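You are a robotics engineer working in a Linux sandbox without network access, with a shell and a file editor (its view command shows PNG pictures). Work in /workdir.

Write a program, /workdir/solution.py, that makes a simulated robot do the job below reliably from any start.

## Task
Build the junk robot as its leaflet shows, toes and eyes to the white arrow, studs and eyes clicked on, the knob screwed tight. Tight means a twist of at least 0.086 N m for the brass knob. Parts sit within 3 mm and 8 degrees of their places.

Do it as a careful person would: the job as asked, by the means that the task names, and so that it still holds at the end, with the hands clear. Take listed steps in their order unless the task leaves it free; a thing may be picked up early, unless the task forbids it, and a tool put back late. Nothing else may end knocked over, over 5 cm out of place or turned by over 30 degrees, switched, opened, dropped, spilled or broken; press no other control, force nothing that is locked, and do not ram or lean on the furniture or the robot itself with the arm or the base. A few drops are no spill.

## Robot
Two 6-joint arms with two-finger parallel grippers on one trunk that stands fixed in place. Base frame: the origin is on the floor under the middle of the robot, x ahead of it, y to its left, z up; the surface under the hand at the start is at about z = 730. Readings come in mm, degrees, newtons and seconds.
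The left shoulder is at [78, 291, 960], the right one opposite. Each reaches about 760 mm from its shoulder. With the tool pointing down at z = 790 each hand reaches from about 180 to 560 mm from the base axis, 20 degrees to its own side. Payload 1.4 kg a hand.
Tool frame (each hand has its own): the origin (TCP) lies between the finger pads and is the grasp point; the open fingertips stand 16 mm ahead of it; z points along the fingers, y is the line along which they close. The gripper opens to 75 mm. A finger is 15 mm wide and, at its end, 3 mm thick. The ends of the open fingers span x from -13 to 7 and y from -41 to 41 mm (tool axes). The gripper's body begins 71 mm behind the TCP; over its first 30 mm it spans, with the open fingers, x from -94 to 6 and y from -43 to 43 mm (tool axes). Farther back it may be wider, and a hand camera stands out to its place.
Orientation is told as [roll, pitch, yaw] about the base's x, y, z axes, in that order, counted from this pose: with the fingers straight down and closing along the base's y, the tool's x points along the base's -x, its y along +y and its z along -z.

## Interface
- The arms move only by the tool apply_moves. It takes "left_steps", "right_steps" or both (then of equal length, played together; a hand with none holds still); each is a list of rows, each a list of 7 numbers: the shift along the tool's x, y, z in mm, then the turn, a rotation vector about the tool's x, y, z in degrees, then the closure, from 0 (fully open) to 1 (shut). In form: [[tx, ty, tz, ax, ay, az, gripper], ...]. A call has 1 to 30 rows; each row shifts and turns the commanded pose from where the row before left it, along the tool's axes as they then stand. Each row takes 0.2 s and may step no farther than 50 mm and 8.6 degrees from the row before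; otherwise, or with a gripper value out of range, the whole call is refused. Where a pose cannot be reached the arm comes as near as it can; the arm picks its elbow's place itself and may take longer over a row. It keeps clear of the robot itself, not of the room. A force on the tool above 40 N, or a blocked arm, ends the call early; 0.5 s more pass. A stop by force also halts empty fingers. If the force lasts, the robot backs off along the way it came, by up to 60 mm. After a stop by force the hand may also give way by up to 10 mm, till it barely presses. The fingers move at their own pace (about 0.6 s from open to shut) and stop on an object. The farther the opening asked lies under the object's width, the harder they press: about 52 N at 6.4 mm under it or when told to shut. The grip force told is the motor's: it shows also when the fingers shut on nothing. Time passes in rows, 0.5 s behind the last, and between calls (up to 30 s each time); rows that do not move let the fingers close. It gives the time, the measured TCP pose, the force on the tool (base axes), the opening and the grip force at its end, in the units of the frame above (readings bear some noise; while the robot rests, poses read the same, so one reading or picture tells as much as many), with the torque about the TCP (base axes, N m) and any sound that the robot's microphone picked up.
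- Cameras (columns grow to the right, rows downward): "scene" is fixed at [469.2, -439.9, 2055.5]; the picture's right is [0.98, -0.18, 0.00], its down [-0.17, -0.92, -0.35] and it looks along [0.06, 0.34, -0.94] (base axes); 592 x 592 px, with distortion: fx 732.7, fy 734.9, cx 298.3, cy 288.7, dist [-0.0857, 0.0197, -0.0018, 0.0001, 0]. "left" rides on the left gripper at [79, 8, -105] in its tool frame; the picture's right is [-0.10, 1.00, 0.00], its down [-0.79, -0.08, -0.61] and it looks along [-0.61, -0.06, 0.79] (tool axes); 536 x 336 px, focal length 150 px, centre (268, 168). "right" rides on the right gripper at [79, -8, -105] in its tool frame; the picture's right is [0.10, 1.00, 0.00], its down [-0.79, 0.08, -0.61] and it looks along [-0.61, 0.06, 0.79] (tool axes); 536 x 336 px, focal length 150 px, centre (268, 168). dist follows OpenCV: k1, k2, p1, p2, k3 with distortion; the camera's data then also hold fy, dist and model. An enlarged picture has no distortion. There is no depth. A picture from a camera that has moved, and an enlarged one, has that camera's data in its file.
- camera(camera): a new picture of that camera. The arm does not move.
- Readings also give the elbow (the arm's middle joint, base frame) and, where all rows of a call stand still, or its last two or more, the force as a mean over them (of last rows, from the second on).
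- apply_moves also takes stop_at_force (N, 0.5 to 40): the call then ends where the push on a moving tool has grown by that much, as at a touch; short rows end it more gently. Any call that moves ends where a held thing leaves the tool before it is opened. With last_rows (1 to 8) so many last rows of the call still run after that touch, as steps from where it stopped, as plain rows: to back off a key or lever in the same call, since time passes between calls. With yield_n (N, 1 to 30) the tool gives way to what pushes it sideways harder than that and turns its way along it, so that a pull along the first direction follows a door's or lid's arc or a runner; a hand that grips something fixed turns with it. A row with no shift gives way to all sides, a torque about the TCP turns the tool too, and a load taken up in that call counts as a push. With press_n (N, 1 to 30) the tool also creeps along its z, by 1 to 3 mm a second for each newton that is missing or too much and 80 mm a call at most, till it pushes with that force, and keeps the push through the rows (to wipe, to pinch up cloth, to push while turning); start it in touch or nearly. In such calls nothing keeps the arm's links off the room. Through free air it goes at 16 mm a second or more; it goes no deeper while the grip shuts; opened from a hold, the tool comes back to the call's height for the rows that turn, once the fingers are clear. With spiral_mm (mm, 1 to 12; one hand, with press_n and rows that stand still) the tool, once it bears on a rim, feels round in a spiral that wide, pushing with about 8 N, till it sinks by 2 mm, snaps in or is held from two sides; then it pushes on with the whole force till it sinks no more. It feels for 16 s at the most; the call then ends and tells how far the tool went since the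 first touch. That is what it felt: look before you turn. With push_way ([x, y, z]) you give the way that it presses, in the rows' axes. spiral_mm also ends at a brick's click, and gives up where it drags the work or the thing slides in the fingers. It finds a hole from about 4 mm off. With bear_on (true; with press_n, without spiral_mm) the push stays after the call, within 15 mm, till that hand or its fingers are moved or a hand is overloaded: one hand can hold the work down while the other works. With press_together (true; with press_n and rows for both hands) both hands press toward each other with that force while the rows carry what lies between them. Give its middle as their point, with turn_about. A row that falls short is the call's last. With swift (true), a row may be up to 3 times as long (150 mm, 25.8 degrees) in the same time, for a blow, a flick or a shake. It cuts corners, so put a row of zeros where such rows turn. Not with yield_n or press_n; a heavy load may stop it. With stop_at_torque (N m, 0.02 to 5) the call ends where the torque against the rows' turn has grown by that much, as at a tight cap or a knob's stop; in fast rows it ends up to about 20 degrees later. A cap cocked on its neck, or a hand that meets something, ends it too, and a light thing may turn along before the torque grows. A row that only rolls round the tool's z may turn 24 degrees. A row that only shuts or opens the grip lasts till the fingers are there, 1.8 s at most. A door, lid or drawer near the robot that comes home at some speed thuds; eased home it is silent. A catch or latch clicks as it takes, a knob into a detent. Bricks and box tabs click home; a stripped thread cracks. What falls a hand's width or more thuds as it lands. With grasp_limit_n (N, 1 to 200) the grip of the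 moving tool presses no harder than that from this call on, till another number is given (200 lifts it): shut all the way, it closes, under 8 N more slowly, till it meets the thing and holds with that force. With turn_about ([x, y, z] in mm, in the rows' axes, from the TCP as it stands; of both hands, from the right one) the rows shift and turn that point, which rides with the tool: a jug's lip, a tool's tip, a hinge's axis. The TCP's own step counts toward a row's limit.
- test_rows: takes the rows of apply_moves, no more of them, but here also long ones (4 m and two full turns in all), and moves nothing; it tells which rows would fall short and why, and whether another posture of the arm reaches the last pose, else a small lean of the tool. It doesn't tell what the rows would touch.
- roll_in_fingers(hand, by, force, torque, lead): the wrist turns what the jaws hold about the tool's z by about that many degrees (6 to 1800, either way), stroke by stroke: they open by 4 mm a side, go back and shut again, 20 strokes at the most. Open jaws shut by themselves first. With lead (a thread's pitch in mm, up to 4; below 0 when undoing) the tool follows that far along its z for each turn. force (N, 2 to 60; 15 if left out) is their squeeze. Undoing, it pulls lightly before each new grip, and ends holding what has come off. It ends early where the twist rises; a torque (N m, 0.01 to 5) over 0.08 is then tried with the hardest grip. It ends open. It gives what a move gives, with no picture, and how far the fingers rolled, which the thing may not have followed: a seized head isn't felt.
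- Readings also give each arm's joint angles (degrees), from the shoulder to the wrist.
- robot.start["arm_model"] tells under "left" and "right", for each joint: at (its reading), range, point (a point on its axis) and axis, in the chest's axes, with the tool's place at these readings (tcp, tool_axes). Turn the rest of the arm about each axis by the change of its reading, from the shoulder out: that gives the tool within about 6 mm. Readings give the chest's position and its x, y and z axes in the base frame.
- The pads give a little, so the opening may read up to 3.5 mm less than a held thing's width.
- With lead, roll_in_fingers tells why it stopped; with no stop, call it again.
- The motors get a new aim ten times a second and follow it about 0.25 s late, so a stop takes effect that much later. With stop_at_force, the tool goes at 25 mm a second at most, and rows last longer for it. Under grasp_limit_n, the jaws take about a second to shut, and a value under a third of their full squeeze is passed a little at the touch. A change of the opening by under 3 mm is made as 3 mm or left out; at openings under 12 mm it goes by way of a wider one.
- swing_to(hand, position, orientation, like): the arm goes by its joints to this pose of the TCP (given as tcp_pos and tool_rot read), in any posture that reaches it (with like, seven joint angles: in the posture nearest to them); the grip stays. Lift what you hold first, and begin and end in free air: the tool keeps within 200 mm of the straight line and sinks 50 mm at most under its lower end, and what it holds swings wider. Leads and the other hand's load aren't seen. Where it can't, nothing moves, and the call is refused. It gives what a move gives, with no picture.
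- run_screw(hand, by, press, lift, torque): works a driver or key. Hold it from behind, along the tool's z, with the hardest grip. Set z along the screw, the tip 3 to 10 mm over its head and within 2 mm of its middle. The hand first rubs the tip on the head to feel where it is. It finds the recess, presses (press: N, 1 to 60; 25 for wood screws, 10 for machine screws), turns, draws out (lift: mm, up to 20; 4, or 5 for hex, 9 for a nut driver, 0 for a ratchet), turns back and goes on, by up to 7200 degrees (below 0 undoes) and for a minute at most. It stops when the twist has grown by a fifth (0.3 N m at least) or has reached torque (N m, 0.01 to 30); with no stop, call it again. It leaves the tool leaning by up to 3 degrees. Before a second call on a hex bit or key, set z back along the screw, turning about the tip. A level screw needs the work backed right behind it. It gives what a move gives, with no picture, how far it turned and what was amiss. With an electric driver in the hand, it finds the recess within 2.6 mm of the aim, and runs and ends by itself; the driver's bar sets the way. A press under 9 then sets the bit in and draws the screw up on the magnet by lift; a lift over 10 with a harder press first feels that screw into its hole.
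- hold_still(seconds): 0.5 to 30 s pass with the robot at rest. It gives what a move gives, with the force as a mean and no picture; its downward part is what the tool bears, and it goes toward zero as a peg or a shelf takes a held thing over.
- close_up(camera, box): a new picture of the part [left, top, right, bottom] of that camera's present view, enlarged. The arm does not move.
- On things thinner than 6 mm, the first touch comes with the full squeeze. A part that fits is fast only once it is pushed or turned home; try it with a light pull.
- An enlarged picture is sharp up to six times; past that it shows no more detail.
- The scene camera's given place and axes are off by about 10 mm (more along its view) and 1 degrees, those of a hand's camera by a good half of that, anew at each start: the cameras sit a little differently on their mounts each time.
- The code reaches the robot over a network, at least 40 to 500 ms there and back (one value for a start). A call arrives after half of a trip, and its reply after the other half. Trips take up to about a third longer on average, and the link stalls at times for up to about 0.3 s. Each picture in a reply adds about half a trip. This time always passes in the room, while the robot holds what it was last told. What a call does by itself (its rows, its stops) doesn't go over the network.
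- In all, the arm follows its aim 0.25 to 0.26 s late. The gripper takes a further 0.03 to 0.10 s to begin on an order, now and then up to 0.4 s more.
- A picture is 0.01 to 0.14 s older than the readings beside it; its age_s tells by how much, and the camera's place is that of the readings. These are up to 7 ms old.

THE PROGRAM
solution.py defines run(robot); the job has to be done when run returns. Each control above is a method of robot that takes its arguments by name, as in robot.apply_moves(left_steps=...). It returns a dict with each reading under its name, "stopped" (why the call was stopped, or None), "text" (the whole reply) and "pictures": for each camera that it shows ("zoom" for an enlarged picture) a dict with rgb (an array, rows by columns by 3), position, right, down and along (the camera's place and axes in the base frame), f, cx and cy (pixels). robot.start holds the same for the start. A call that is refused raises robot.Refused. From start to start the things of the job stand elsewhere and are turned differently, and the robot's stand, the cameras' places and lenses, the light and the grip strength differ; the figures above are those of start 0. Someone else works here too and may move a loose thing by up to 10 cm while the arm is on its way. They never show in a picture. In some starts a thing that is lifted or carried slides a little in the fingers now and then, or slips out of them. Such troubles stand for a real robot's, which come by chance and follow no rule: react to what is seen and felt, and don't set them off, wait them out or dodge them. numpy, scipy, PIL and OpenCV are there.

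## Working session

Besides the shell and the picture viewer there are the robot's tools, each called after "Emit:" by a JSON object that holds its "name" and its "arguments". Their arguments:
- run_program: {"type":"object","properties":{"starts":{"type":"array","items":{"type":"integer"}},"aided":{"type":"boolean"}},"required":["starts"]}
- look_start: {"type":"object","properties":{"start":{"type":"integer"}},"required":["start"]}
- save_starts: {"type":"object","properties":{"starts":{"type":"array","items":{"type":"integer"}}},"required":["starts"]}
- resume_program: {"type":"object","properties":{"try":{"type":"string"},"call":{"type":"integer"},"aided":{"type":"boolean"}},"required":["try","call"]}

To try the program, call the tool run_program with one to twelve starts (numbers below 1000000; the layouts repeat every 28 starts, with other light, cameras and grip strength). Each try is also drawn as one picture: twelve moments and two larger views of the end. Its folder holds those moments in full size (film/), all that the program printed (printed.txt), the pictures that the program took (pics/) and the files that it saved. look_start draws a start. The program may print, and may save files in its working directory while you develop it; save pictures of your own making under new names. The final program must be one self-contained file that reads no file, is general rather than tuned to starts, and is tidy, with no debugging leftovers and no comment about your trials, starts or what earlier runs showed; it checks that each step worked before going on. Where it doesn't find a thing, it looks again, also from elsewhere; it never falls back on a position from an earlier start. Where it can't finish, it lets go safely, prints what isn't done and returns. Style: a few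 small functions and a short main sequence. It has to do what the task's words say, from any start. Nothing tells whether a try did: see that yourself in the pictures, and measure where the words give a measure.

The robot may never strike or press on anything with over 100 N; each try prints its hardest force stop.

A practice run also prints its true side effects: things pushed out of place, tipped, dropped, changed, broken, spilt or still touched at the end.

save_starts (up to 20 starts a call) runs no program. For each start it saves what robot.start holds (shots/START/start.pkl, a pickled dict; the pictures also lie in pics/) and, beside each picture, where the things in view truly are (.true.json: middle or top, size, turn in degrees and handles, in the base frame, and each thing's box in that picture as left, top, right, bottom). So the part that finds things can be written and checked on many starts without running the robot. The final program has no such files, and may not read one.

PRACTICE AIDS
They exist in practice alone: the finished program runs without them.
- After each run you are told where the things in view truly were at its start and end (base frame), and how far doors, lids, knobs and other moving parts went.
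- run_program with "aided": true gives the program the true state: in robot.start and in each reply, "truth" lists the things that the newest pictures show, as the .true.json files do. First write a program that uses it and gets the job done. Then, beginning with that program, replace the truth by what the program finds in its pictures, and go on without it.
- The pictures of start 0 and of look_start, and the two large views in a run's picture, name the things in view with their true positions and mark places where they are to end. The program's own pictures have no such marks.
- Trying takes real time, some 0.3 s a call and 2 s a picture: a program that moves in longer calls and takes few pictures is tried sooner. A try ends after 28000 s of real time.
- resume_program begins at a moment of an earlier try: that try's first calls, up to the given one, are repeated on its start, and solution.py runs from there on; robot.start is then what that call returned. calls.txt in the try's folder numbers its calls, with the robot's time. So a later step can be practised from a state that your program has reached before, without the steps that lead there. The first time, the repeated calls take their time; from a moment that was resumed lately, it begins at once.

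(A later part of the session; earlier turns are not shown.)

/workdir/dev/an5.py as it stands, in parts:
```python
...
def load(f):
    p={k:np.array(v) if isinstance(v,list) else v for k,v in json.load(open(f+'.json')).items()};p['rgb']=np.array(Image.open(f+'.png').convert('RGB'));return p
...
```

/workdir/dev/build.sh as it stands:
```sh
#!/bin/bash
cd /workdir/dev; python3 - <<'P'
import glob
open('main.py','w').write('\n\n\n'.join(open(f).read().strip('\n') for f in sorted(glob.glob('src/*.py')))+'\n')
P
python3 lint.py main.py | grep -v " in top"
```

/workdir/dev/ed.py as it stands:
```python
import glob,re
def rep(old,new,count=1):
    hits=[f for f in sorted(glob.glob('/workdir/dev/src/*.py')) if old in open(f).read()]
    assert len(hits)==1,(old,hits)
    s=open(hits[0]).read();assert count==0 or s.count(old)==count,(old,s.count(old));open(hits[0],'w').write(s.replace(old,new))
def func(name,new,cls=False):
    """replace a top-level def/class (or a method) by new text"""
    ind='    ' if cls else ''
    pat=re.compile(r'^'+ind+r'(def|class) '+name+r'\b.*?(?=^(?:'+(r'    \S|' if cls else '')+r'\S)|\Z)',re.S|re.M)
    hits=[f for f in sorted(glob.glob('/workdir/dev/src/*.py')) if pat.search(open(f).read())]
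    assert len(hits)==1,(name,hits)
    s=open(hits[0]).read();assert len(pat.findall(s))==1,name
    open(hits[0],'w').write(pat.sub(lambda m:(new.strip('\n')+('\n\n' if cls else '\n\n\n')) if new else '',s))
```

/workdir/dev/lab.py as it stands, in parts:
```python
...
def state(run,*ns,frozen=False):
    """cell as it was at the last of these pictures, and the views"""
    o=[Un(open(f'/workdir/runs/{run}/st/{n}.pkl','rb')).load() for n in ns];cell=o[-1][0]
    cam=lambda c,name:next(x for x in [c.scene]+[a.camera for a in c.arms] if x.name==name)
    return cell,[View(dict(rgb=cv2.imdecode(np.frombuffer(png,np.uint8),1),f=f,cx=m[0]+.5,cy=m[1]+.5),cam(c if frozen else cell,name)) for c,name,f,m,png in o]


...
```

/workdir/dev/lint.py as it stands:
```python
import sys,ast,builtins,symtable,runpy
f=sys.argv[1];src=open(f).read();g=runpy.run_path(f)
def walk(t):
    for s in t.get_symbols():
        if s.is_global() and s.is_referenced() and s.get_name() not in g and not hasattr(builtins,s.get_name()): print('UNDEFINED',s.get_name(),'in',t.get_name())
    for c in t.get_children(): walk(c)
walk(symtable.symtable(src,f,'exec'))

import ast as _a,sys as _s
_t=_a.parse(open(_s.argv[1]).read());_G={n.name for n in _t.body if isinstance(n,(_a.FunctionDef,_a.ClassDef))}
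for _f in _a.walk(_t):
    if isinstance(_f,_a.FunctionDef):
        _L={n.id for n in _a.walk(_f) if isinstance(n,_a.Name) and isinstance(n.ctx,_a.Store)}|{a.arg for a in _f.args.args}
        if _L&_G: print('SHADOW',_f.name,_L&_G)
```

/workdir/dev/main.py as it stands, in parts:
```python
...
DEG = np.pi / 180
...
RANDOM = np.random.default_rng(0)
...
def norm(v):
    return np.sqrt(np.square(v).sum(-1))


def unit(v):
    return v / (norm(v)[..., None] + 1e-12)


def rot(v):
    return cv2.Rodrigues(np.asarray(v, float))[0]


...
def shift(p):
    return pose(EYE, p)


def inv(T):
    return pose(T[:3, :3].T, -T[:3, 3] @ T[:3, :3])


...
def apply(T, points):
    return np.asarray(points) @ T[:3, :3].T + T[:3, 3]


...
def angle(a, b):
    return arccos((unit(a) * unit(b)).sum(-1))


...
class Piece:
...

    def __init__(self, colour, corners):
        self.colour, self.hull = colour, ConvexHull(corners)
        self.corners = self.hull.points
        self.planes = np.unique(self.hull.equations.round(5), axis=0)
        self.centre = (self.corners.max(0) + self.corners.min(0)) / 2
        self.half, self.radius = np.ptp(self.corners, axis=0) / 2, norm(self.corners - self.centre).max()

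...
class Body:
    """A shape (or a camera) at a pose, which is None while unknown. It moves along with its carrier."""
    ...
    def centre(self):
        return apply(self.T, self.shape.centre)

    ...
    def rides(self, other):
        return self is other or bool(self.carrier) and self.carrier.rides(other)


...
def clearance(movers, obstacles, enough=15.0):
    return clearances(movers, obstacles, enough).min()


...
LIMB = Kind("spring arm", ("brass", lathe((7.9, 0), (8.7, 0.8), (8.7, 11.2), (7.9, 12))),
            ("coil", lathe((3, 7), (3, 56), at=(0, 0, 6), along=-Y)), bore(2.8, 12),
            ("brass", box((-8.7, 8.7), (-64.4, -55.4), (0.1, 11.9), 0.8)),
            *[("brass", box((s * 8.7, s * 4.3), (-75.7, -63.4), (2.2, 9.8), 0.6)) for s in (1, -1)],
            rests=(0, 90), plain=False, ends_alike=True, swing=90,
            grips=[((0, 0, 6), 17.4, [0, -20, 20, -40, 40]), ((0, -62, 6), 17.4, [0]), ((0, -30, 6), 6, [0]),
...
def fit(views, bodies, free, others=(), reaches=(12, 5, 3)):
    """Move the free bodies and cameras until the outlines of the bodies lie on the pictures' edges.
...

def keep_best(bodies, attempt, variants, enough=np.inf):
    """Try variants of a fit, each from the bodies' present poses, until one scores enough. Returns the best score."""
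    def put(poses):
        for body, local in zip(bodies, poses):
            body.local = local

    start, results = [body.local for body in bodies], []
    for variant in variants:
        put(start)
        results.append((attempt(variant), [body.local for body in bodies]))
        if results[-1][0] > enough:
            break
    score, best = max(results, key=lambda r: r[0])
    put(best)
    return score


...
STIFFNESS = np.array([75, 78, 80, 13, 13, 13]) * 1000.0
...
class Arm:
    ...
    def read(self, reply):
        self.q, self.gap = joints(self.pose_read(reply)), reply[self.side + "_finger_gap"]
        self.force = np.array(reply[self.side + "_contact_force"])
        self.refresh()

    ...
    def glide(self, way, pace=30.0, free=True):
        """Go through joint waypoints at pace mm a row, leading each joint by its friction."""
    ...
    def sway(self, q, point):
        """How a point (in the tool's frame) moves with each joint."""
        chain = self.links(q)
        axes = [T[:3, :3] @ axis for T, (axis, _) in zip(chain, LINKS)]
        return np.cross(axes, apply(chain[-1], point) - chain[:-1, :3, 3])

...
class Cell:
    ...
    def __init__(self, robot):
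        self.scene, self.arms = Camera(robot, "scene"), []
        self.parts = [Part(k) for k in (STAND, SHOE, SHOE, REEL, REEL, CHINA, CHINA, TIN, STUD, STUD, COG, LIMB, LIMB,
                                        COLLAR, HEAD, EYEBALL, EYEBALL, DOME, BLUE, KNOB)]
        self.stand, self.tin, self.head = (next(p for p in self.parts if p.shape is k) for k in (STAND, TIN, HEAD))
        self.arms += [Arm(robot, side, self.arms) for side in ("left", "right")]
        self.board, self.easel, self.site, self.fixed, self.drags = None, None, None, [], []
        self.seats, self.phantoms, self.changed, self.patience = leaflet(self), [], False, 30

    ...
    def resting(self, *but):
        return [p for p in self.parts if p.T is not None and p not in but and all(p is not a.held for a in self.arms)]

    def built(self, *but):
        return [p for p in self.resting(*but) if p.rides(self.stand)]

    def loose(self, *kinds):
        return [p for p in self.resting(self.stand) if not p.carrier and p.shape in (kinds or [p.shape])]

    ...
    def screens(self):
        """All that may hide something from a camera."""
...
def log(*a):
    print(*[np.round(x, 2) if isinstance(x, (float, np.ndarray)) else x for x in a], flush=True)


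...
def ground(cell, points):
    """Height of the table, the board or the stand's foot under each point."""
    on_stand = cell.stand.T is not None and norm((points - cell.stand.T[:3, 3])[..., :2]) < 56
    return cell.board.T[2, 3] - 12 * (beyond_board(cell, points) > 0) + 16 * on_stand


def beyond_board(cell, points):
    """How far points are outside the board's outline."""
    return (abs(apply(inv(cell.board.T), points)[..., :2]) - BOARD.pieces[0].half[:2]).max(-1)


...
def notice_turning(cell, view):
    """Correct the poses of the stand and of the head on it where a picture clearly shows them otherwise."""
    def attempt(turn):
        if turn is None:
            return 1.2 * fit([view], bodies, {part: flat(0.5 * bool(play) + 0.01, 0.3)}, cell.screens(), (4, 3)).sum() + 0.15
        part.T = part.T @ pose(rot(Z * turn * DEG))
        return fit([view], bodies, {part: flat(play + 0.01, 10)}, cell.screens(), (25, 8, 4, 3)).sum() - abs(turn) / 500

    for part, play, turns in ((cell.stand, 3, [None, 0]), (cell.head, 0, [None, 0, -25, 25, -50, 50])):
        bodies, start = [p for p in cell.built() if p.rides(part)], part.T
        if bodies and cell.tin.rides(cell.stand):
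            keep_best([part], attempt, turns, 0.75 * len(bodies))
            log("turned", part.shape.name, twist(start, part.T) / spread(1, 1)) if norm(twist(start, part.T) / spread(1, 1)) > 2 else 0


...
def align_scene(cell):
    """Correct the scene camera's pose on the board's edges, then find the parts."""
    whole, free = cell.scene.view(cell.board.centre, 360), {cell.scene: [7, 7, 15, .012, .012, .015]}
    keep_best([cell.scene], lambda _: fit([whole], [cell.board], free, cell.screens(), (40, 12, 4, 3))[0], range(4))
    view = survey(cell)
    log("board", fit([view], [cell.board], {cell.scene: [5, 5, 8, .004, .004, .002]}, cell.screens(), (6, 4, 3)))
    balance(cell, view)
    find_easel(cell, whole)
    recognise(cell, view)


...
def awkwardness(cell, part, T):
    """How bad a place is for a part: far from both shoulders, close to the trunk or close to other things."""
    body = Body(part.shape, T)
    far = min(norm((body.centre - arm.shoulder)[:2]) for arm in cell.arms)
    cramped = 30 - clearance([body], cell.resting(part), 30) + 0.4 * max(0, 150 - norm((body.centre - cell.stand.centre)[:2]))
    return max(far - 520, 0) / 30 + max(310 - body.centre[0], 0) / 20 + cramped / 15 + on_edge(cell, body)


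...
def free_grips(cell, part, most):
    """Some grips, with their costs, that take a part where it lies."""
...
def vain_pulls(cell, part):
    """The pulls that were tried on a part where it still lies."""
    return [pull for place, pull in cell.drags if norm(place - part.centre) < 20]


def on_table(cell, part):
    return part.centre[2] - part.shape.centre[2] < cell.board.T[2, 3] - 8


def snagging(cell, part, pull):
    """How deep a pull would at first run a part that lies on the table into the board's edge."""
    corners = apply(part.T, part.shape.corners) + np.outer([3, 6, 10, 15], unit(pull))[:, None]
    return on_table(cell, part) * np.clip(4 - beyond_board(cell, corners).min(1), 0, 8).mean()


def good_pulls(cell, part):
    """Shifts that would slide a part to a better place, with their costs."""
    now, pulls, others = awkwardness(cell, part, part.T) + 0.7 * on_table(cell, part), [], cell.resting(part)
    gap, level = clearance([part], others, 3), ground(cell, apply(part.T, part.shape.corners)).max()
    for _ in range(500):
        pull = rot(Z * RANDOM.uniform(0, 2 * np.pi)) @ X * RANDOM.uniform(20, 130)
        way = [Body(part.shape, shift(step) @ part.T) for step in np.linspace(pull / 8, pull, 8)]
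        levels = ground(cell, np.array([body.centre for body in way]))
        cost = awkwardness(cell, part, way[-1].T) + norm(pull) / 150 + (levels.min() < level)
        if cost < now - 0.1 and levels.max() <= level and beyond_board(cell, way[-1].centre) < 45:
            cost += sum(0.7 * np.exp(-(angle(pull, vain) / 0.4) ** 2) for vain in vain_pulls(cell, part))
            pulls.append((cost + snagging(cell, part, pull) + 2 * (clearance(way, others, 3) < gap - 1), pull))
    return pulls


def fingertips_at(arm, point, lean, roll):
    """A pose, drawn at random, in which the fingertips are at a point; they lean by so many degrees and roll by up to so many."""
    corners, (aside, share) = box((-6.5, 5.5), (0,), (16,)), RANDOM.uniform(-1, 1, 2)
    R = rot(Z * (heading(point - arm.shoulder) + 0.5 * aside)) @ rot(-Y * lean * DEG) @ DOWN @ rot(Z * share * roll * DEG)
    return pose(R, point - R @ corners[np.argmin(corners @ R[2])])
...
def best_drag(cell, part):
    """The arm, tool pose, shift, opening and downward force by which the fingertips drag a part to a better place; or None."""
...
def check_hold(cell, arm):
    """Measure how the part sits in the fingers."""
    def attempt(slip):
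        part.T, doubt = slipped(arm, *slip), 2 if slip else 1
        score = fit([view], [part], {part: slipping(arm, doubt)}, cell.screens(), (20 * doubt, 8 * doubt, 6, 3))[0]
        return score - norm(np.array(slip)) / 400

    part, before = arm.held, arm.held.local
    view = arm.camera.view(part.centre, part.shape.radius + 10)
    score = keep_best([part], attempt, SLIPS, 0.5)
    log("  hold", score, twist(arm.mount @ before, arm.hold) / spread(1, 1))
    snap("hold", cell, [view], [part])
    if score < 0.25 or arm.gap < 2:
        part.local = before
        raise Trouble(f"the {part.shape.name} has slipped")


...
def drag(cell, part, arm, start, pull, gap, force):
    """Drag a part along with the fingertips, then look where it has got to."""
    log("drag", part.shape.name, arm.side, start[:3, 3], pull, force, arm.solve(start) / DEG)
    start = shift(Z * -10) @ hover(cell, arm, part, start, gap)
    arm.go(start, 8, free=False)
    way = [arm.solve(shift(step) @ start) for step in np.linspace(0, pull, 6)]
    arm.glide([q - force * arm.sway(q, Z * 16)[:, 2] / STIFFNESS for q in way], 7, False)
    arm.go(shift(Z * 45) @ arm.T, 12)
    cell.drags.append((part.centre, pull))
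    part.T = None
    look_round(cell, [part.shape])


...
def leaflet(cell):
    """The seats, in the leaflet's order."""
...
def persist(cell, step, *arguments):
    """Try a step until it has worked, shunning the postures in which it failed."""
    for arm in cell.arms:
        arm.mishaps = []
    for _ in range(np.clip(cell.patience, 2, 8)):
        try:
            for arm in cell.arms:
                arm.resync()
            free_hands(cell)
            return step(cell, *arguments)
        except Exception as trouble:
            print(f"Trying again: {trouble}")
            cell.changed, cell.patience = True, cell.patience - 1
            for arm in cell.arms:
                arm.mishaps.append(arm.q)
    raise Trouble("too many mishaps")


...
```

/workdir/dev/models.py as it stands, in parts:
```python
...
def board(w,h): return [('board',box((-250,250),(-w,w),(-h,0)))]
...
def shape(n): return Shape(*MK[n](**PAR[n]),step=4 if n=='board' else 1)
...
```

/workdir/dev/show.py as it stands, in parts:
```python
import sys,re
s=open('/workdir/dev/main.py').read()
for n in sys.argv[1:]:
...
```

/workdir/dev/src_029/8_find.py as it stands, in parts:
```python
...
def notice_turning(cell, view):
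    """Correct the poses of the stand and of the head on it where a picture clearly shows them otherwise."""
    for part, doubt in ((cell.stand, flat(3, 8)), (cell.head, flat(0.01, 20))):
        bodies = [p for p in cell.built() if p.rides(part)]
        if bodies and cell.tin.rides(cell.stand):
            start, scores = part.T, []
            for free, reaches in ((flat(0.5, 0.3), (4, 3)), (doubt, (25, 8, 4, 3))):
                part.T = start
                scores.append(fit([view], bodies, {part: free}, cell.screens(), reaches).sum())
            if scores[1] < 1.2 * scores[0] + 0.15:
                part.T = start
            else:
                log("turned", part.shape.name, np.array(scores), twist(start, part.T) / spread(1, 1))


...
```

Emit:
{"name": "run_program", "arguments": {"starts": [12,40,124]}}

```text
start 12: the program ran to its end; ended at 781 s after 415 calls; force stops 0; side effects: none; picture: runs/041_start12/film.png
truly, at the start (base frame, mm): iron stand middle [473.0, 153.0, 791.0], turned 56.0 degrees; copper shoe middle [352.0, -75.0, 748.0], turned -143.0 degrees; red cotton reel middle [422.0, 49.0, 758.0], turned -31.0 degrees; china bead middle [366.0, 98.0, 749.0], turned -169.0 degrees; copper shoe middle [320.0, 15.0, 748.0], turned -79.0 degrees; red cotton reel middle [586.0, -6.0, 758.0], turned 39.0 degrees; china bead middle [488.0, -91.0, 749.0], turned 148.0 degrees; tea tin middle [350.0, 340.0, 824.0], turned 118.0 degrees; spring arm middle [645.0, -51.0, 746.0], turned 92.0 degrees; spring arm middle [723.0, 7.0, 736.0], turned 142.0 degrees; red cog middle [549.0, 33.0, 748.0], turned 121.0 degrees; collar cog middle [280.0, 82.0, 748.0], turned -72.0 degrees; spice tin middle [589.0, 77.0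, 760.0], turned -45.0 degrees; bell dome middle [299.0, 245.0, 753.0], turned -45.0 degrees; blue bead middle [240.0, 43.0, 749.0], turned -83.0 degrees; shoulder stud middle [252.0, 185.0, 748.0], turned -145.0 degrees
truly, at the end (base frame, mm): iron stand middle [473.0, 153.0, 791.0], turned 56.0 degrees; copper shoe middle [352.0, -75.0, 748.0], turned -143.0 degrees; red cotton reel middle [422.0, 49.0, 758.0], turned -31.0 degrees; china bead middle [365.0, 98.0, 749.0], turned -169.0 degrees; copper shoe middle [320.0, 15.0, 748.0], turned -79.0 degrees; red cotton reel middle [586.0, -7.0, 758.0], turned 39.0 degrees; china bead middle [488.0, -91.0, 749.0], turned 148.0 degrees; tea tin middle [350.0, 340.0, 824.0], turned 118.0 degrees; spring arm middle [446.0, -41.0, 748.0], turned 153.0 degrees; spring arm middle [719.0, -2.0, 736.0], turned 140.0 degrees; red cog middle [549.0, 33.0, 748.0], turned 121.0 degrees; collar cog middle [280.0, 82.0, 748.0], turned -72.0 degrees; spice tin middle [589.0, 77.0, 760.0], turned -45.0 degrees; bell dome middle [299.0, 245.0, 753.0], turned -45.0 degrees; blue bead middle [240.0, 43.0, 749.0], turned -83.0 degrees; shoulder stud middle [252.0, 185.0, 748.0], turned -145.0 degrees
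144 [('spring arm', array([745.,  35., 736.])), ('eye', array([705.,  60., 747.]))] []
177 [('spring arm', array([757.,  36., 736.])), ('eye', array([705.,  60., 747.]))] []
209 [('spring arm', array([762.,  36., 736.])), ('eye', array([705.,  60., 747.]))] []
238 [('spring arm', array([754.,  36., 736.])), ('eye', array([705.,  60., 747.]))] []
269 [('spring arm', array([758.,  37., 736.])), ('eye', array([705.,  60., 747.]))] []
291 [('spring arm', array([758.,  37., 736.])), ('eye', array([705.,  60., 747.]))] []
322 [('spring arm', array([739.,  26., 736.])), ('eye', array([705.,  60., 747.]))] []
357 [('spring arm', array([741.,  23., 736.])), ('eye', array([705.,  60., 747.]))] []
387 [('spring arm', array([739.,  25., 736.])), ('eye', array([705.,  60., 747.]))] []

start 40: the program ran to its end; ended at 845 s after 450 calls; force stops 0; side effects: none; picture: runs/041_start40/film.png
truly, at the start (base frame, mm): iron stand middle [473.0, 153.0, 791.0], turned 56.0 degrees; copper shoe middle [352.0, -75.0, 748.0], turned -143.0 degrees; red cotton reel middle [422.0, 49.0, 758.0], turned -31.0 degrees; china bead middle [366.0, 98.0, 749.0], turned -169.0 degrees; copper shoe middle [320.0, 15.0, 748.0], turned -79.0 degrees; red cotton reel middle [586.0, -6.0, 758.0], turned 39.0 degrees; china bead middle [488.0, -91.0, 749.0], turned 148.0 degrees; tea tin middle [350.0, 340.0, 824.0], turned 118.0 degrees; spring arm middle [645.0, -51.0, 746.0], turned 92.0 degrees; spring arm middle [723.0, 7.0, 736.0], turned 142.0 degrees; red cog middle [549.0, 33.0, 748.0], turned 121.0 degrees; collar cog middle [280.0, 82.0, 748.0], turned -72.0 degrees; spice tin middle [589.0, 77.0, 760.0], turned -45.0 degrees; bell dome middle [299.0,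 245.0, 753.0], turned -45.0 degrees; blue bead middle [240.0, 43.0, 749.0], turned -83.0 degrees; shoulder stud middle [252.0, 185.0, 748.0], turned -145.0 degrees
truly, at the end (base frame, mm): iron stand middle [473.0, 153.0, 791.0], turned 56.0 degrees; copper shoe middle [352.0, -75.0, 748.0], turned -143.0 degrees; red cotton reel middle [422.0, 49.0, 758.0], turned -31.0 degrees; china bead middle [366.0, 98.0, 749.0], turned -169.0 degrees; copper shoe middle [320.0, 15.0, 748.0], turned -79.0 degrees; red cotton reel middle [586.0, -6.0, 758.0], turned 39.0 degrees; china bead middle [488.0, -91.0, 749.0], turned 148.0 degrees; tea tin middle [350.0, 340.0, 824.0], turned 118.0 degrees; spring arm middle [639.0, -71.0, 744.0], turned 84.0 degrees; spring arm middle [732.0, -4.0, 736.0], turned 150.0 degrees; collar cog middle [280.0, 82.0, 748.0], turned -72.0 degrees; spice tin middle [589.0, 77.0, 760.0], turned -45.0 degrees; bell dome middle [299.0, 245.0, 753.0], turned -45.0 degrees; blue bead middle [240.0, 43.0, 749.0], turned -83.0 degrees; shoulder stud middle [252.0, 185.0, 748.0], turned -145.0 degrees; shoulder stud middle [523.0, -30.0, 748.0], turned 103.0 degrees
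159 [('spring arm', array([703.,  -1., 736.])), ('eye', array([663.,  24., 747.]))] []
198 [('spring arm', array([697., -11., 737.])), ('eye', array([663.,  24., 747.]))] []
234 [('spring arm', array([702., -10., 736.])), ('eye', array([663.,  24., 747.]))] []
264 [('spring arm', array([705.,  -8., 736.])), ('eye', array([663.,  24., 747.]))] []
297 [('spring arm', array([707., -10., 736.])), ('eye', array([663.,  24., 747.]))] []
325 [('spring arm', array([694., -20., 736.])), ('eye', array([663.,  24., 747.]))] []
354 [('spring arm', array([705., -18., 736.])), ('eye', array([663.,  24., 747.]))] []
390 [('spring arm', array([704., -14., 736.])), ('eye', array([663.,  24., 747.]))] []
421 [('spring arm', array([720.,  -9., 736.])), ('eye', array([663.,  24., 747.]))] []

start 124: the program ran to its end; ended at 927 s after 447 calls; force stops 0; side effects: none; picture: runs/041_start124/film.png
truly, at the start (base frame, mm): iron stand middle [473.0, 153.0, 791.0], turned 56.0 degrees; copper shoe middle [352.0, -75.0, 748.0], turned -143.0 degrees; red cotton reel middle [422.0, 49.0, 758.0], turned -31.0 degrees; china bead middle [366.0, 98.0, 749.0], turned -169.0 degrees; copper shoe middle [320.0, 15.0, 748.0], turned -79.0 degrees; red cotton reel middle [586.0, -6.0, 758.0], turned 39.0 degrees; china bead middle [488.0, -91.0, 749.0], turned 148.0 degrees; tea tin middle [350.0, 340.0, 824.0], turned 118.0 degrees; spring arm middle [645.0, -51.0, 746.0], turned 92.0 degrees; spring arm middle [723.0, 7.0, 736.0], turned 142.0 degrees; red cog middle [549.0, 33.0, 748.0], turned 121.0 degrees; collar cog middle [280.0, 82.0, 748.0], turned -72.0 degrees; spice tin middle [589.0, 77.0, 760.0], turned -45.0 degrees; bell dome middle [299.0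, 245.0, 753.0], turned -45.0 degrees; blue bead middle [240.0, 43.0, 749.0], turned -83.0 degrees; shoulder stud middle [252.0, 185.0, 748.0], turned -145.0 degrees
truly, at the end (base frame, mm): iron stand middle [473.0, 153.0, 791.0], turned 56.0 degrees; copper shoe middle [352.0, -75.0, 748.0], turned -143.0 degrees; red cotton reel middle [422.0, 49.0, 758.0], turned -31.0 degrees; china bead middle [366.0, 98.0, 749.0], turned -169.0 degrees; copper shoe middle [320.0, 15.0, 748.0], turned -79.0 degrees; red cotton reel middle [586.0, -6.0, 758.0], turned 39.0 degrees; china bead middle [488.0, -91.0, 749.0], turned 148.0 degrees; tea tin middle [350.0, 340.0, 824.0], turned 118.0 degrees; spring arm middle [626.0, -55.0, 746.0], turned 56.0 degrees; spring arm middle [671.0, -83.0, 736.0], turned 144.0 degrees; red cog middle [549.0, 33.0, 748.0], turned 121.0 degrees; collar cog middle [280.0, 82.0, 748.0], turned -72.0 degrees; spice tin middle [589.0, 77.0, 760.0], turned -45.0 degrees; bell dome middle [299.0, 245.0, 753.0], turned -45.0 degrees; blue bead middle [240.0, 43.0, 749.0], turned -83.0 degrees; shoulder stud middle [252.0, 185.0, 748.0], turned -145.0 degrees
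182 [('spring arm', array([710.,  18., 736.])), ('eye', array([669.,  42., 747.]))] []
213 [('spring arm', array([727.,  22., 736.])), ('eye', array([669.,  42., 747.]))] []
243 [('spring arm', array([724.,  20., 736.])), ('eye', array([669.,  42., 747.]))] []
272 [('spring arm', array([725.,  11., 736.])), ('eye', array([669.,  42., 747.]))] []
301 [('spring arm', array([714.,  10., 736.])), ('eye', array([669.,  42., 747.]))] []
329 [('spring arm', array([724.,  11., 736.])), ('eye', array([669.,  42., 747.]))] []
356 [('spring arm', array([714.,  11., 736.])), ('eye', array([669.,  42., 747.]))] []
384 [('spring arm', array([693., -28., 736.])), ('eye', array([669.,  42., 747.]))] []
440 [('spring arm', array([613., -46., 747.])), ('eye', array([669.,  42., 747.]))] []
T the eye does not lie as expected
```

```bash
cd /workdir/dev; for s in 12 40 124; do echo == $s; grep -E "drag|examined spring|take|!!" ../runs/041_start$s/log.txt | cut -c1-150; done
```

```text
== 12
#120 examined spring arm 0.62 [667.55 -23.74 747.19] [-0.33  0.13  0.59]
#126 examined spring arm 0.51 [745.11  35.1  736.89] [-0.74 -0.54 -0.09]
#144 drag spring arm right [714.29   4.61 756.05] [ 21.   -18.99   0.  ] 8 [ 23.42  72.32 -27.54 -13.81  17.04 -71.05]
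#177 examined spring arm 0.53 [756.82  36.37 738.31] [-1.   -0.34  1.43]
#177 drag spring arm right [726.63   7.47 756.06] [ 12.45 -18.4    0.  ] 8 [ 26.77  77.34 -37.8  -11.95  -1.49 -47.72]
#209 examined spring arm 0.52 [762.43  36.5  736.74] [-0.48 -0.54 -0.18]
#209 drag spring arm right [737.93   0.67 755.55] [-20.05   2.27   0.  ] 8 [ 19.95  79.22 -40.78 -10.18  26.48 -61.69]
#238 examined spring arm 0.44 [753.88  35.68 737.89] [-0.63  0.3   0.9 ]
#238 drag spring arm right [725.23   3.73 756.04] [ 13.57 -24.45   0.  ] 8 [ 22.75  75.42 -34.57 -12.57  15.92 -51.62]
#269 examined spring arm 0.58 [758.08  36.52 737.71] [-0.49  0.6   0.8 ]
#269 take spring arm right lean 37.5 [667.55 -23.74 747.19]
#291 drag spring arm right [730.71   5.18 755.61] [-40.14 -46.     0.  ] 8 [ 24.24  76.5  -33.88 -16.97   9.23 -52.14]
#322 examined spring arm 0.58 [738.67  25.64 737.1 ] [  3.82   2.11 -10.38]
#322 drag spring arm right [708.53  -2.46 756.5 ] [-19.07 -58.47   0.  ] 8 [ 25.07  71.62 -29.06 -12.84   4.25 -37.89]
#357 examined spring arm 0.58 [740.7   23.49 737.72] [-0.69 -0.93  0.9 ]
#357 drag spring arm right [711.93  -5.25 756.56] [-15.19 -62.15   0.  ] 8 [ 25.8   72.74 -31.66 -10.7    0.46 -38.31]
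#387 examined spring arm 0.53 [738.5   24.63 736.85] [-0.87  0.04  0.75]
#387 drag spring arm right [707.32  -3.6  756.28] [  3.29 -19.82   0.  ] 8 [ 25.24  71.03 -26.42 -16.07   3.08 -37.93]
#415 examined spring arm 0.53 [739.92  26.48 737.37] [-1.12 -0.54  0.49]
== 40
#118 examined spring arm 0.57 [702.66  -0.87 737.21] [-1.28 -0.71  0.4 ]
#124 examined spring arm 0.67 [575.7  -32.53 750.73] [-50.05  26.77   3.31]
#159 drag spring arm right [674.59 -32.84 755.65] [-10.91 -59.85   0.  ] 8 [ 18.53  75.59 -31.5  -16.64   9.69  45.48]
#193 examined spring arm 0.67 [620.04 -80.94 745.3 ] [-0.46 -1.34  2.16]
#198 examined spring arm 0.56 [697.11 -11.04 737.13] [-1.37 -0.86  1.03]
#198 drag spring arm left [701.23  15.39 755.73] [12.27 16.7   0.  ] 8 [-23.73  81.49 -41.58 -15.96  -7.05  45.38]
#234 examined spring arm 0.56 [701.56 -10.19 737.15] [-1.   -0.51  0.2 ]
#234 drag spring arm right [672.52 -43.51 755.21] [ 15.19 -19.01   0.  ] 8 [ 18.54  73.83 -25.91 -22.63   6.7   51.86]
#264 examined spring arm 0.56 [705.46  -8.34 737.34] [-0.93  0.74  1.24]
#264 drag spring arm right [676.55 -38.28 756.04] [ 10.9 -22.9   0. ] 8 [ 25.96  73.82 -30.46 -15.79  -0.01 -45.42]
#297 examined spring arm 0.54 [707.12  -9.62 737.47] [-1.67 -0.18  1.37]
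#297 drag spring arm right [681.49 -41.26 756.3 ] [-13.11 -16.43   0.  ] 8 [ 24.51  74.44 -34.02 -12.05   3.96 -37.86]
#325 examined spring arm 0.56 [693.89 -20.35 736.58] [-0.88 -0.01  0.48]
#325 drag spring arm right [664.89 -52.9  755.9 ] [ 21.68 -19.09   0.  ] 8 [ 18.27  70.63 -22.53 -20.47   6.61  44.07]
#354 examined spring arm 0.55 [705.36 -17.78 737.52] [-1.69 -0.09  1.42]
#354 drag spring arm left [708.68   9.15 754.69] [ 4.47 26.57  0.  ] 8 [-23.03  84.89 -49.59  -4.47  16.06 -88.38]
#390 examined spring arm 0.57 [703.99 -14.3  737.89] [-2.35 -0.28  0.98]
#390 drag spring arm right [675.23 -47.17 755.78] [ 18.33 -10.31   0.  ] 8 [ 23.62  71.87 -25.61 -20.3    6.05 -40.84]
#421 examined spring arm 0.55 [719.68  -9.46 738.3 ] [-1.1  0.4  2.2]
#421 drag spring arm right [694.75 -43.8  755.59] [-20.08  12.19   0.  ] 8 [ 24.6   77.32 -35.8  -16.49   1.97 -46.41]
#450 examined spring arm 0.57 [711.54 -10.56 737.5 ] [-1.25 -0.46  1.4 ]
== 124
#113 examined spring arm 0.67 [631.87 -41.56 746.56] [-0.39 -0.18  0.39]
#182 drag spring arm right [677.83 -10.69 756.04] [19.89 -8.62  0.  ] 8 [ 28.14  74.25 -31.71 -15.06  -5.93 -42.67]
#213 examined spring arm 0.57 [726.57  22.49 736.83] [-0.72  0.19  0.46]
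#213 drag spring arm right [698.55  -8.19 756.33] [  4.16 -26.55   0.  ] 8 [ 24.6   79.34 -44.26  -6.38   7.06 -44.53]
#243 examined spring arm 0.53 [724.21  19.89 737.15] [-0.38 -0.77  0.84]
#243 drag spring arm right [696.1  -10.91 755.92] [  6.18 -33.54   0.  ] 8 [ 25.41  77.29 -38.12 -12.96   2.37 -41.44]
#272 examined spring arm 0.55 [725.28  11.39 736.59] [-0.1  -0.04  0.24]
#272 drag spring arm right [701.15 -22.41 756.2 ] [-19.81   5.61   0.  ] 8 [ 24.06  77.2  -39.26 -10.13   5.06 -47.91]
#301 examined spring arm 0.56 [713.72   9.72 737.44] [-0.82 -0.69  1.07]
#301 drag spring arm right [684.46 -20.74 756.03] [ 15.39 -18.41   0.  ] 8 [ 25.66  74.04 -31.28 -15.9   -0.53 -41.14]
#329 examined spring arm 0.56 [723.83  10.7  737.33] [-0.31 -0.4   0.05]
#329 drag spring arm right [699.65 -23.77 756.15] [-19.12  10.38   0.  ] 8 [ 23.88  77.75 -40.14  -9.59   4.86 -44.42]
#356 examined spring arm 0.57 [714.22  10.58 736.79] [-0.43 -0.49  0.42]
#356 drag spring arm right [687.64 -20.62 756.38] [-14.66 -54.11   0.  ] 8 [ 24.09  74.67 -35.49 -10.25   4.7  -35.91]
#384 examined spring arm 0.53 [692.5  -28.41 736.57] [-0.33 -0.16  0.28]
#384 drag spring arm right [667.47 -58.92 757.12] [-35.48 -53.74   0.  ] 8 [ 21.97  68.56 -27.72  -5.81   2.06 -25.76]
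#413 examined spring arm 0.65 [612.73 -45.7  746.75] [-0.13 -0.22 -0.06]
#440 examined spring arm 0.56 [658.48 -73.1  737.05] [-1.36 -0.59  0.95]
#440 take eye left lean 52.5 [669.04  41.67 747.45]
```

```bash
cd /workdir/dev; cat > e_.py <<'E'
from ed import *
func('on_table','')
func('snagging','')
func('good_pulls','''
def good_pulls(cell, part):
    """Shifts that would slide a part to a better place, with their costs. On the table it may snag on the board's edge."""
    def snag(body):
        return on_table * max(8 - beyond_board(cell, apply(body.T, body.shape.cloud)).min(), 0) / 5

    on_table = part.centre[2] - part.shape.centre[2] < cell.board.T[2, 3] - 8
    now, pulls, others = awkwardness(cell, part, part.T) + snag(part), [], cell.resting(part)
    gap, level = clearance([part], others, 3), ground(cell, apply(part.T, part.shape.corners)).max()
    for _ in range(500):
        pull = rot(Z * RANDOM.uniform(0, 2 * np.pi)) @ X * RANDOM.uniform(20, 130)
        way = [Body(part.shape, shift(step) @ part.T) for step in np.linspace(pull / 8, pull, 8)]
        levels = ground(cell, np.array([body.centre for body in way]))
        cost = awkwardness(cell, part, way[-1].T) + snag(way[-1]) + norm(pull) / 150 + (levels.min() < level)
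        if cost < now - 0.1 and levels.max() <= level and beyond_board(cell, way[-1].centre) < 45:
            cost += sum(0.7 * np.exp(-(angle(pull, vain) / 0.4) ** 2) for vain in vain_pulls(cell, part))
            pulls.append((cost + 2 * max(map(snag, way)) + 2 * (clearance(way, others, 3) < gap - 1), pull))
    return pulls
''')
rep('''    arm.glide([q - force * arm.sway(q, Z * 16)[:, 2] / STIFFNESS for q in way], 7, False)''',
'''    pushes = [force * (0.3 * unit(pull) * (n > 0) - Z) for n in range(6)]
    arm.glide([q + arm.sway(q, Z * 16) @ push / STIFFNESS for q, push in zip(way, pushes)], 7, False)''')
rep('if norm(place - part.centre) < 20]','if norm(place - part.centre) < 14]')
E
python3 e_.py; bash build.sh; cat > t_.py <<'E'
from t_plan import *
for run,n in (('039_start12',143),('039_start12',263),('041_start12',177),('041_start12',291),('041_start40',159),('041_start40',198),('041_start124',182),('041_start124',213))[int(sys.argv[1])::2]:
    cell,seats=load(f'../runs/{run}/ck{n}.pkl');cell.drags=[]
    for a in cell.arms: a.mishaps=[]
    part=max(cell.loose(LIMB),key=lambda p:p.centre[0]);B=inv(cell.board.T);o=f'{run} {n}:'
    for k in range(5):
        if len(free_grips(cell,part,2))>1: o+=' OK';break
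        w=best_drag(cell,part)
        if not w:
            nb=[p for p in cell.loose(LIMB) if p is not part]
            if not nb: o+=' FAIL';break
            nb[0].T=None;o+=' clear';continue
        arm,T,pull,gap,F=w;pb=B[:3,:3]@pull
        o+=f' ({arm.side[0]}{F} L{norm(pull):.0f} th{np.arctan2(pb[0],-pb[1])/DEG:.0f})'
        cell.drags.append((part.centre,pull));part.T=shift(.85*pull)@part.T
    print(o,flush=True)
E
python3 t_.py 0 & python3 t_.py 1; wait
```

```text
039_start12 143: (r8 L61 th36) (r8 L62 th0) OK
039_start12 263: (r8 L61 th36) (r8 L62 th0) OK
041_start12 291: (r8 L60 th15) (r8 L64 th5) OK
041_start12 177: clear (r8 L59 th19) (r8 L56 th-8) OK
041_start40 198: (r8 L27 th90) clear (r8 L61 th-1) OK
041_start40 159: (r8 L38 th70) (r8 L61 th-1) (r8 L58 th-13) OK
041_start124 213: clear (r8 L61 th13) (r8 L64 th3) OK
041_start124 182: (r8 L31 th93) (r8 L53 th9) (r8 L33 th3) OK
```

```bash
cd /workdir/dev; cat > t_flip2.py <<'E'
from t_plan import *
import re,glob
for d in sorted(glob.glob('../runs/040_start*')):
    run=d.split('/')[-1];L=open(d+'/log.txt').read().split('\n');o=[];up=None
    for l in L:
        m=re.match(r'#(\d+) (.*)',l)
        if not m: continue
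        n,t=int(m[1]),m[2]
        if t.startswith('take'): cur='spring arm' in t;up=None;first=True;lean=t.split('lean')[1].split()[0]
        elif t.startswith('  hold') and cur and first:
            cell,_=state(run,n);a=next(a for a in cell.arms if a.held);up=a.T[2,:3];first=False;o.append(f'take{float(lean):.0f}')
        elif t.startswith('  hold') and cur and up is not None: last=n
        elif t.startswith('  laid') and cur and up is not None:
            cell,_=state(run,last);a=next((a for a in cell.arms if a.held),None)
            if a: o.append('laid%+.1f'%(a.T[2,:3]@up))
            up=None
        elif t.startswith('  work') and cur and up is not None:
            cell,_=state(run,n);a=next(a for a in cell.arms if a.held);seat=next(s for s in cell.seats if not s.part)
            o.append('SEAT%+.1f |'%(a.T[:3,:3]@up@seat.at()[:3,2]));up=None
    print(run[4:],*o)
E
python3 t_flip2.py
```

```text
start178 take60 laid+1.0 take-180 laid+1.0 take-142 SEAT+1.0 | take45 laid+1.0 take38 SEAT+1.0 |
start186 take8 laid+1.0 take-38 SEAT+1.0 | take45 laid+1.0 take45 SEAT+1.0 |
start187 take45 SEAT+1.0 | take38 take38 SEAT+1.0 |
start188 take-128 laid+1.0 take45 SEAT+1.0 | take-150 SEAT+1.0 |
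start190 take30 laid+1.0 take52 laid+1.0 take52 laid+1.0 take52 laid+1.0 take52 SEAT+1.0 | take45 laid+1.0 take30 SEAT+1.0 |
start192 take45 laid+1.0 take22 SEAT+1.0 | take0 laid+1.0 take38 SEAT+1.0 |
start193 take38 laid+1.0 take22 SEAT+1.0 | take-150 laid+1.0 take142 laid+1.0 take142 laid+1.0 take150 SEAT+1.0 |
start197 take45 laid+1.0 take45 laid+1.0 take22 SEAT+1.0 | take38 SEAT+1.0 |
start200 take38 SEAT+1.0 | take30 laid+1.0 take45 SEAT+1.0 |
start204 take45 laid+1.0 take45 SEAT+1.0 | take38 SEAT+1.0 |
start212 take38 laid+1.0 take30 SEAT+1.0 | take45 laid+1.0 take38 SEAT+1.0 |
```

```bash
cd /workdir/dev; cat > e_.py <<'E'
from ed import *
rep('for _ in range(np.clip(cell.patience, 2, 8)):','for _ in range(np.clip(cell.patience, 3, 12)):')
rep('leaflet(self), [], False, 30','leaflet(self), [], False, 40')
E
python3 e_.py; bash build.sh
cat > finalize.py <<'E'
"""main.py -> final.py: without the logging, and checked for unused names"""
import ast,re,sys
src=open('/workdir/dev/main.py').read()
for old,new in (('''        bodies, start = [p for p in cell.built() if p.rides(part)], part.T
''','''        bodies = [p for p in cell.built() if p.rides(part)]
'''),('    part, before = arm.held, arm.held.local\n','    part, before = arm.held, arm.held.local\n'),
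 ('''    log("board", fit([view], [cell.board], {cell.scene: [5, 5, 8, .004, .004, .002]}, cell.screens(), (6, 4, 3)))
''','''    fit([view], [cell.board], {cell.scene: [5, 5, 8, .004, .004, .002]}, cell.screens(), (6, 4, 3))
''')):
    assert src.count(old)==1,old
    src=src.replace(old,new)
lines=src.split('\n');drop=set()
def is_log(e): return isinstance(e,ast.Call) and isinstance(e.func,ast.Name) and e.func.id in('log','snap')
for n in ast.walk(ast.parse(src)):
    if isinstance(n,ast.Expr) and (is_log(n.value) or isinstance(n.value,ast.IfExp) and is_log(n.value.body)):
        drop|=set(range(n.lineno-1,n.end_lineno))
        inner={c.func.id if isinstance(c.func,ast.Name) else getattr(c.func,'attr','') for c in ast.walk(n) if isinstance(c,ast.Call)}
        assert not inner&{'fit','keep_best','go','glide','play','call'},lines[n.lineno-1]
    if isinstance(n,ast.FunctionDef) and n.name in('log','snap'): drop|=set(range(n.lineno-1,n.end_lineno+2))
out='\n'.join(l for i,l in enumerate(lines) if i not in drop)
out=re.sub(r'\n{4,}','\n\n\n',out).rstrip('\n')+'\n'
open('/workdir/dev/final.py','w').write(out)
tree=ast.parse(out)
loads=[n.id for n in ast.walk(tree) if isinstance(n,ast.Name) and isinstance(n.ctx,ast.Load)]
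attrs=[n.attr for n in ast.walk(tree) if isinstance(n,ast.Attribute) and isinstance(n.ctx,ast.Load)]
for f in ast.walk(tree):
    if isinstance(f,ast.FunctionDef):
        used={n.id for n in ast.walk(f) if isinstance(n,ast.Name) and isinstance(n.ctx,ast.Load)}
        made={n.id for n in ast.walk(f) if isinstance(n,ast.Name) and isinstance(n.ctx,ast.Store)}|{a.arg for a in f.args.args}
        if made-used-{'_','self'}: print('unused in',f.name,made-used-{'_','self'})
    if isinstance(f,(ast.FunctionDef,ast.ClassDef)) and f.name not in loads+attrs+['run','__init__']: print('never used',f.name)
for n in ast.walk(tree):
    if isinstance(n,ast.Attribute) and isinstance(n.ctx,ast.Store) and n.attr not in attrs: print('attribute never read',n.attr,n.lineno)
for n in tree.body:
    if isinstance(n,ast.Assign):
        for t in ast.walk(n):
            if isinstance(t,ast.Name) and isinstance(t.ctx,ast.Store) and t.id not in loads: print('constant never used',t.id)
print(len(out.split('\n')),'lines; longest',max(map(len,out.split('\n'))),'; over 130:',sum(len(l)>130 for l in out.split('\n')))
E
python3 finalize.py; python3 lint.py final.py | grep -v " in top"; grep -nE "log\(|snap\(|print\(|#" final.py | grep -v "# -----"; awk 'length>130{print FILENAME": "FNR": "length}' final.py
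```

```text
unused in marks_shown {'red'}
unused in next_move {'cost'}
attribute never read force 660
2611 lines; longest 141 ; over 130: 8
235:# Red over green and blue over green (as logarithms, the board being neutral), their slack, least and most brightness.
397:    red, green, blue = np.moveaxis(np.log(rgb + 12), -1, 0)
398:    return red - green, blue - green, (red + green + blue) / 3 - np.float32(np.log(140))
1211:        elif body.shape is TIN:  # its peg mirrors the teal
1517:    costs += seat.kind is SHOE and grip.width > 40  # held by its ends, a shoe turns as it is let go
2585:            print(f"Trying again: {trouble}")
2606:        print("The junk robot is built.")
2608:        print(f"Giving up ({trouble}). Not done:", ", ".join(seat.kind.name for seat in cell.seats if seat in steps))
final.py: 352: 141
final.py: 1235: 140
final.py: 1601: 131
final.py: 1729: 134
final.py: 1925: 136
final.py: 2340: 136
final.py: 2359: 135
final.py: 2440: 135
```

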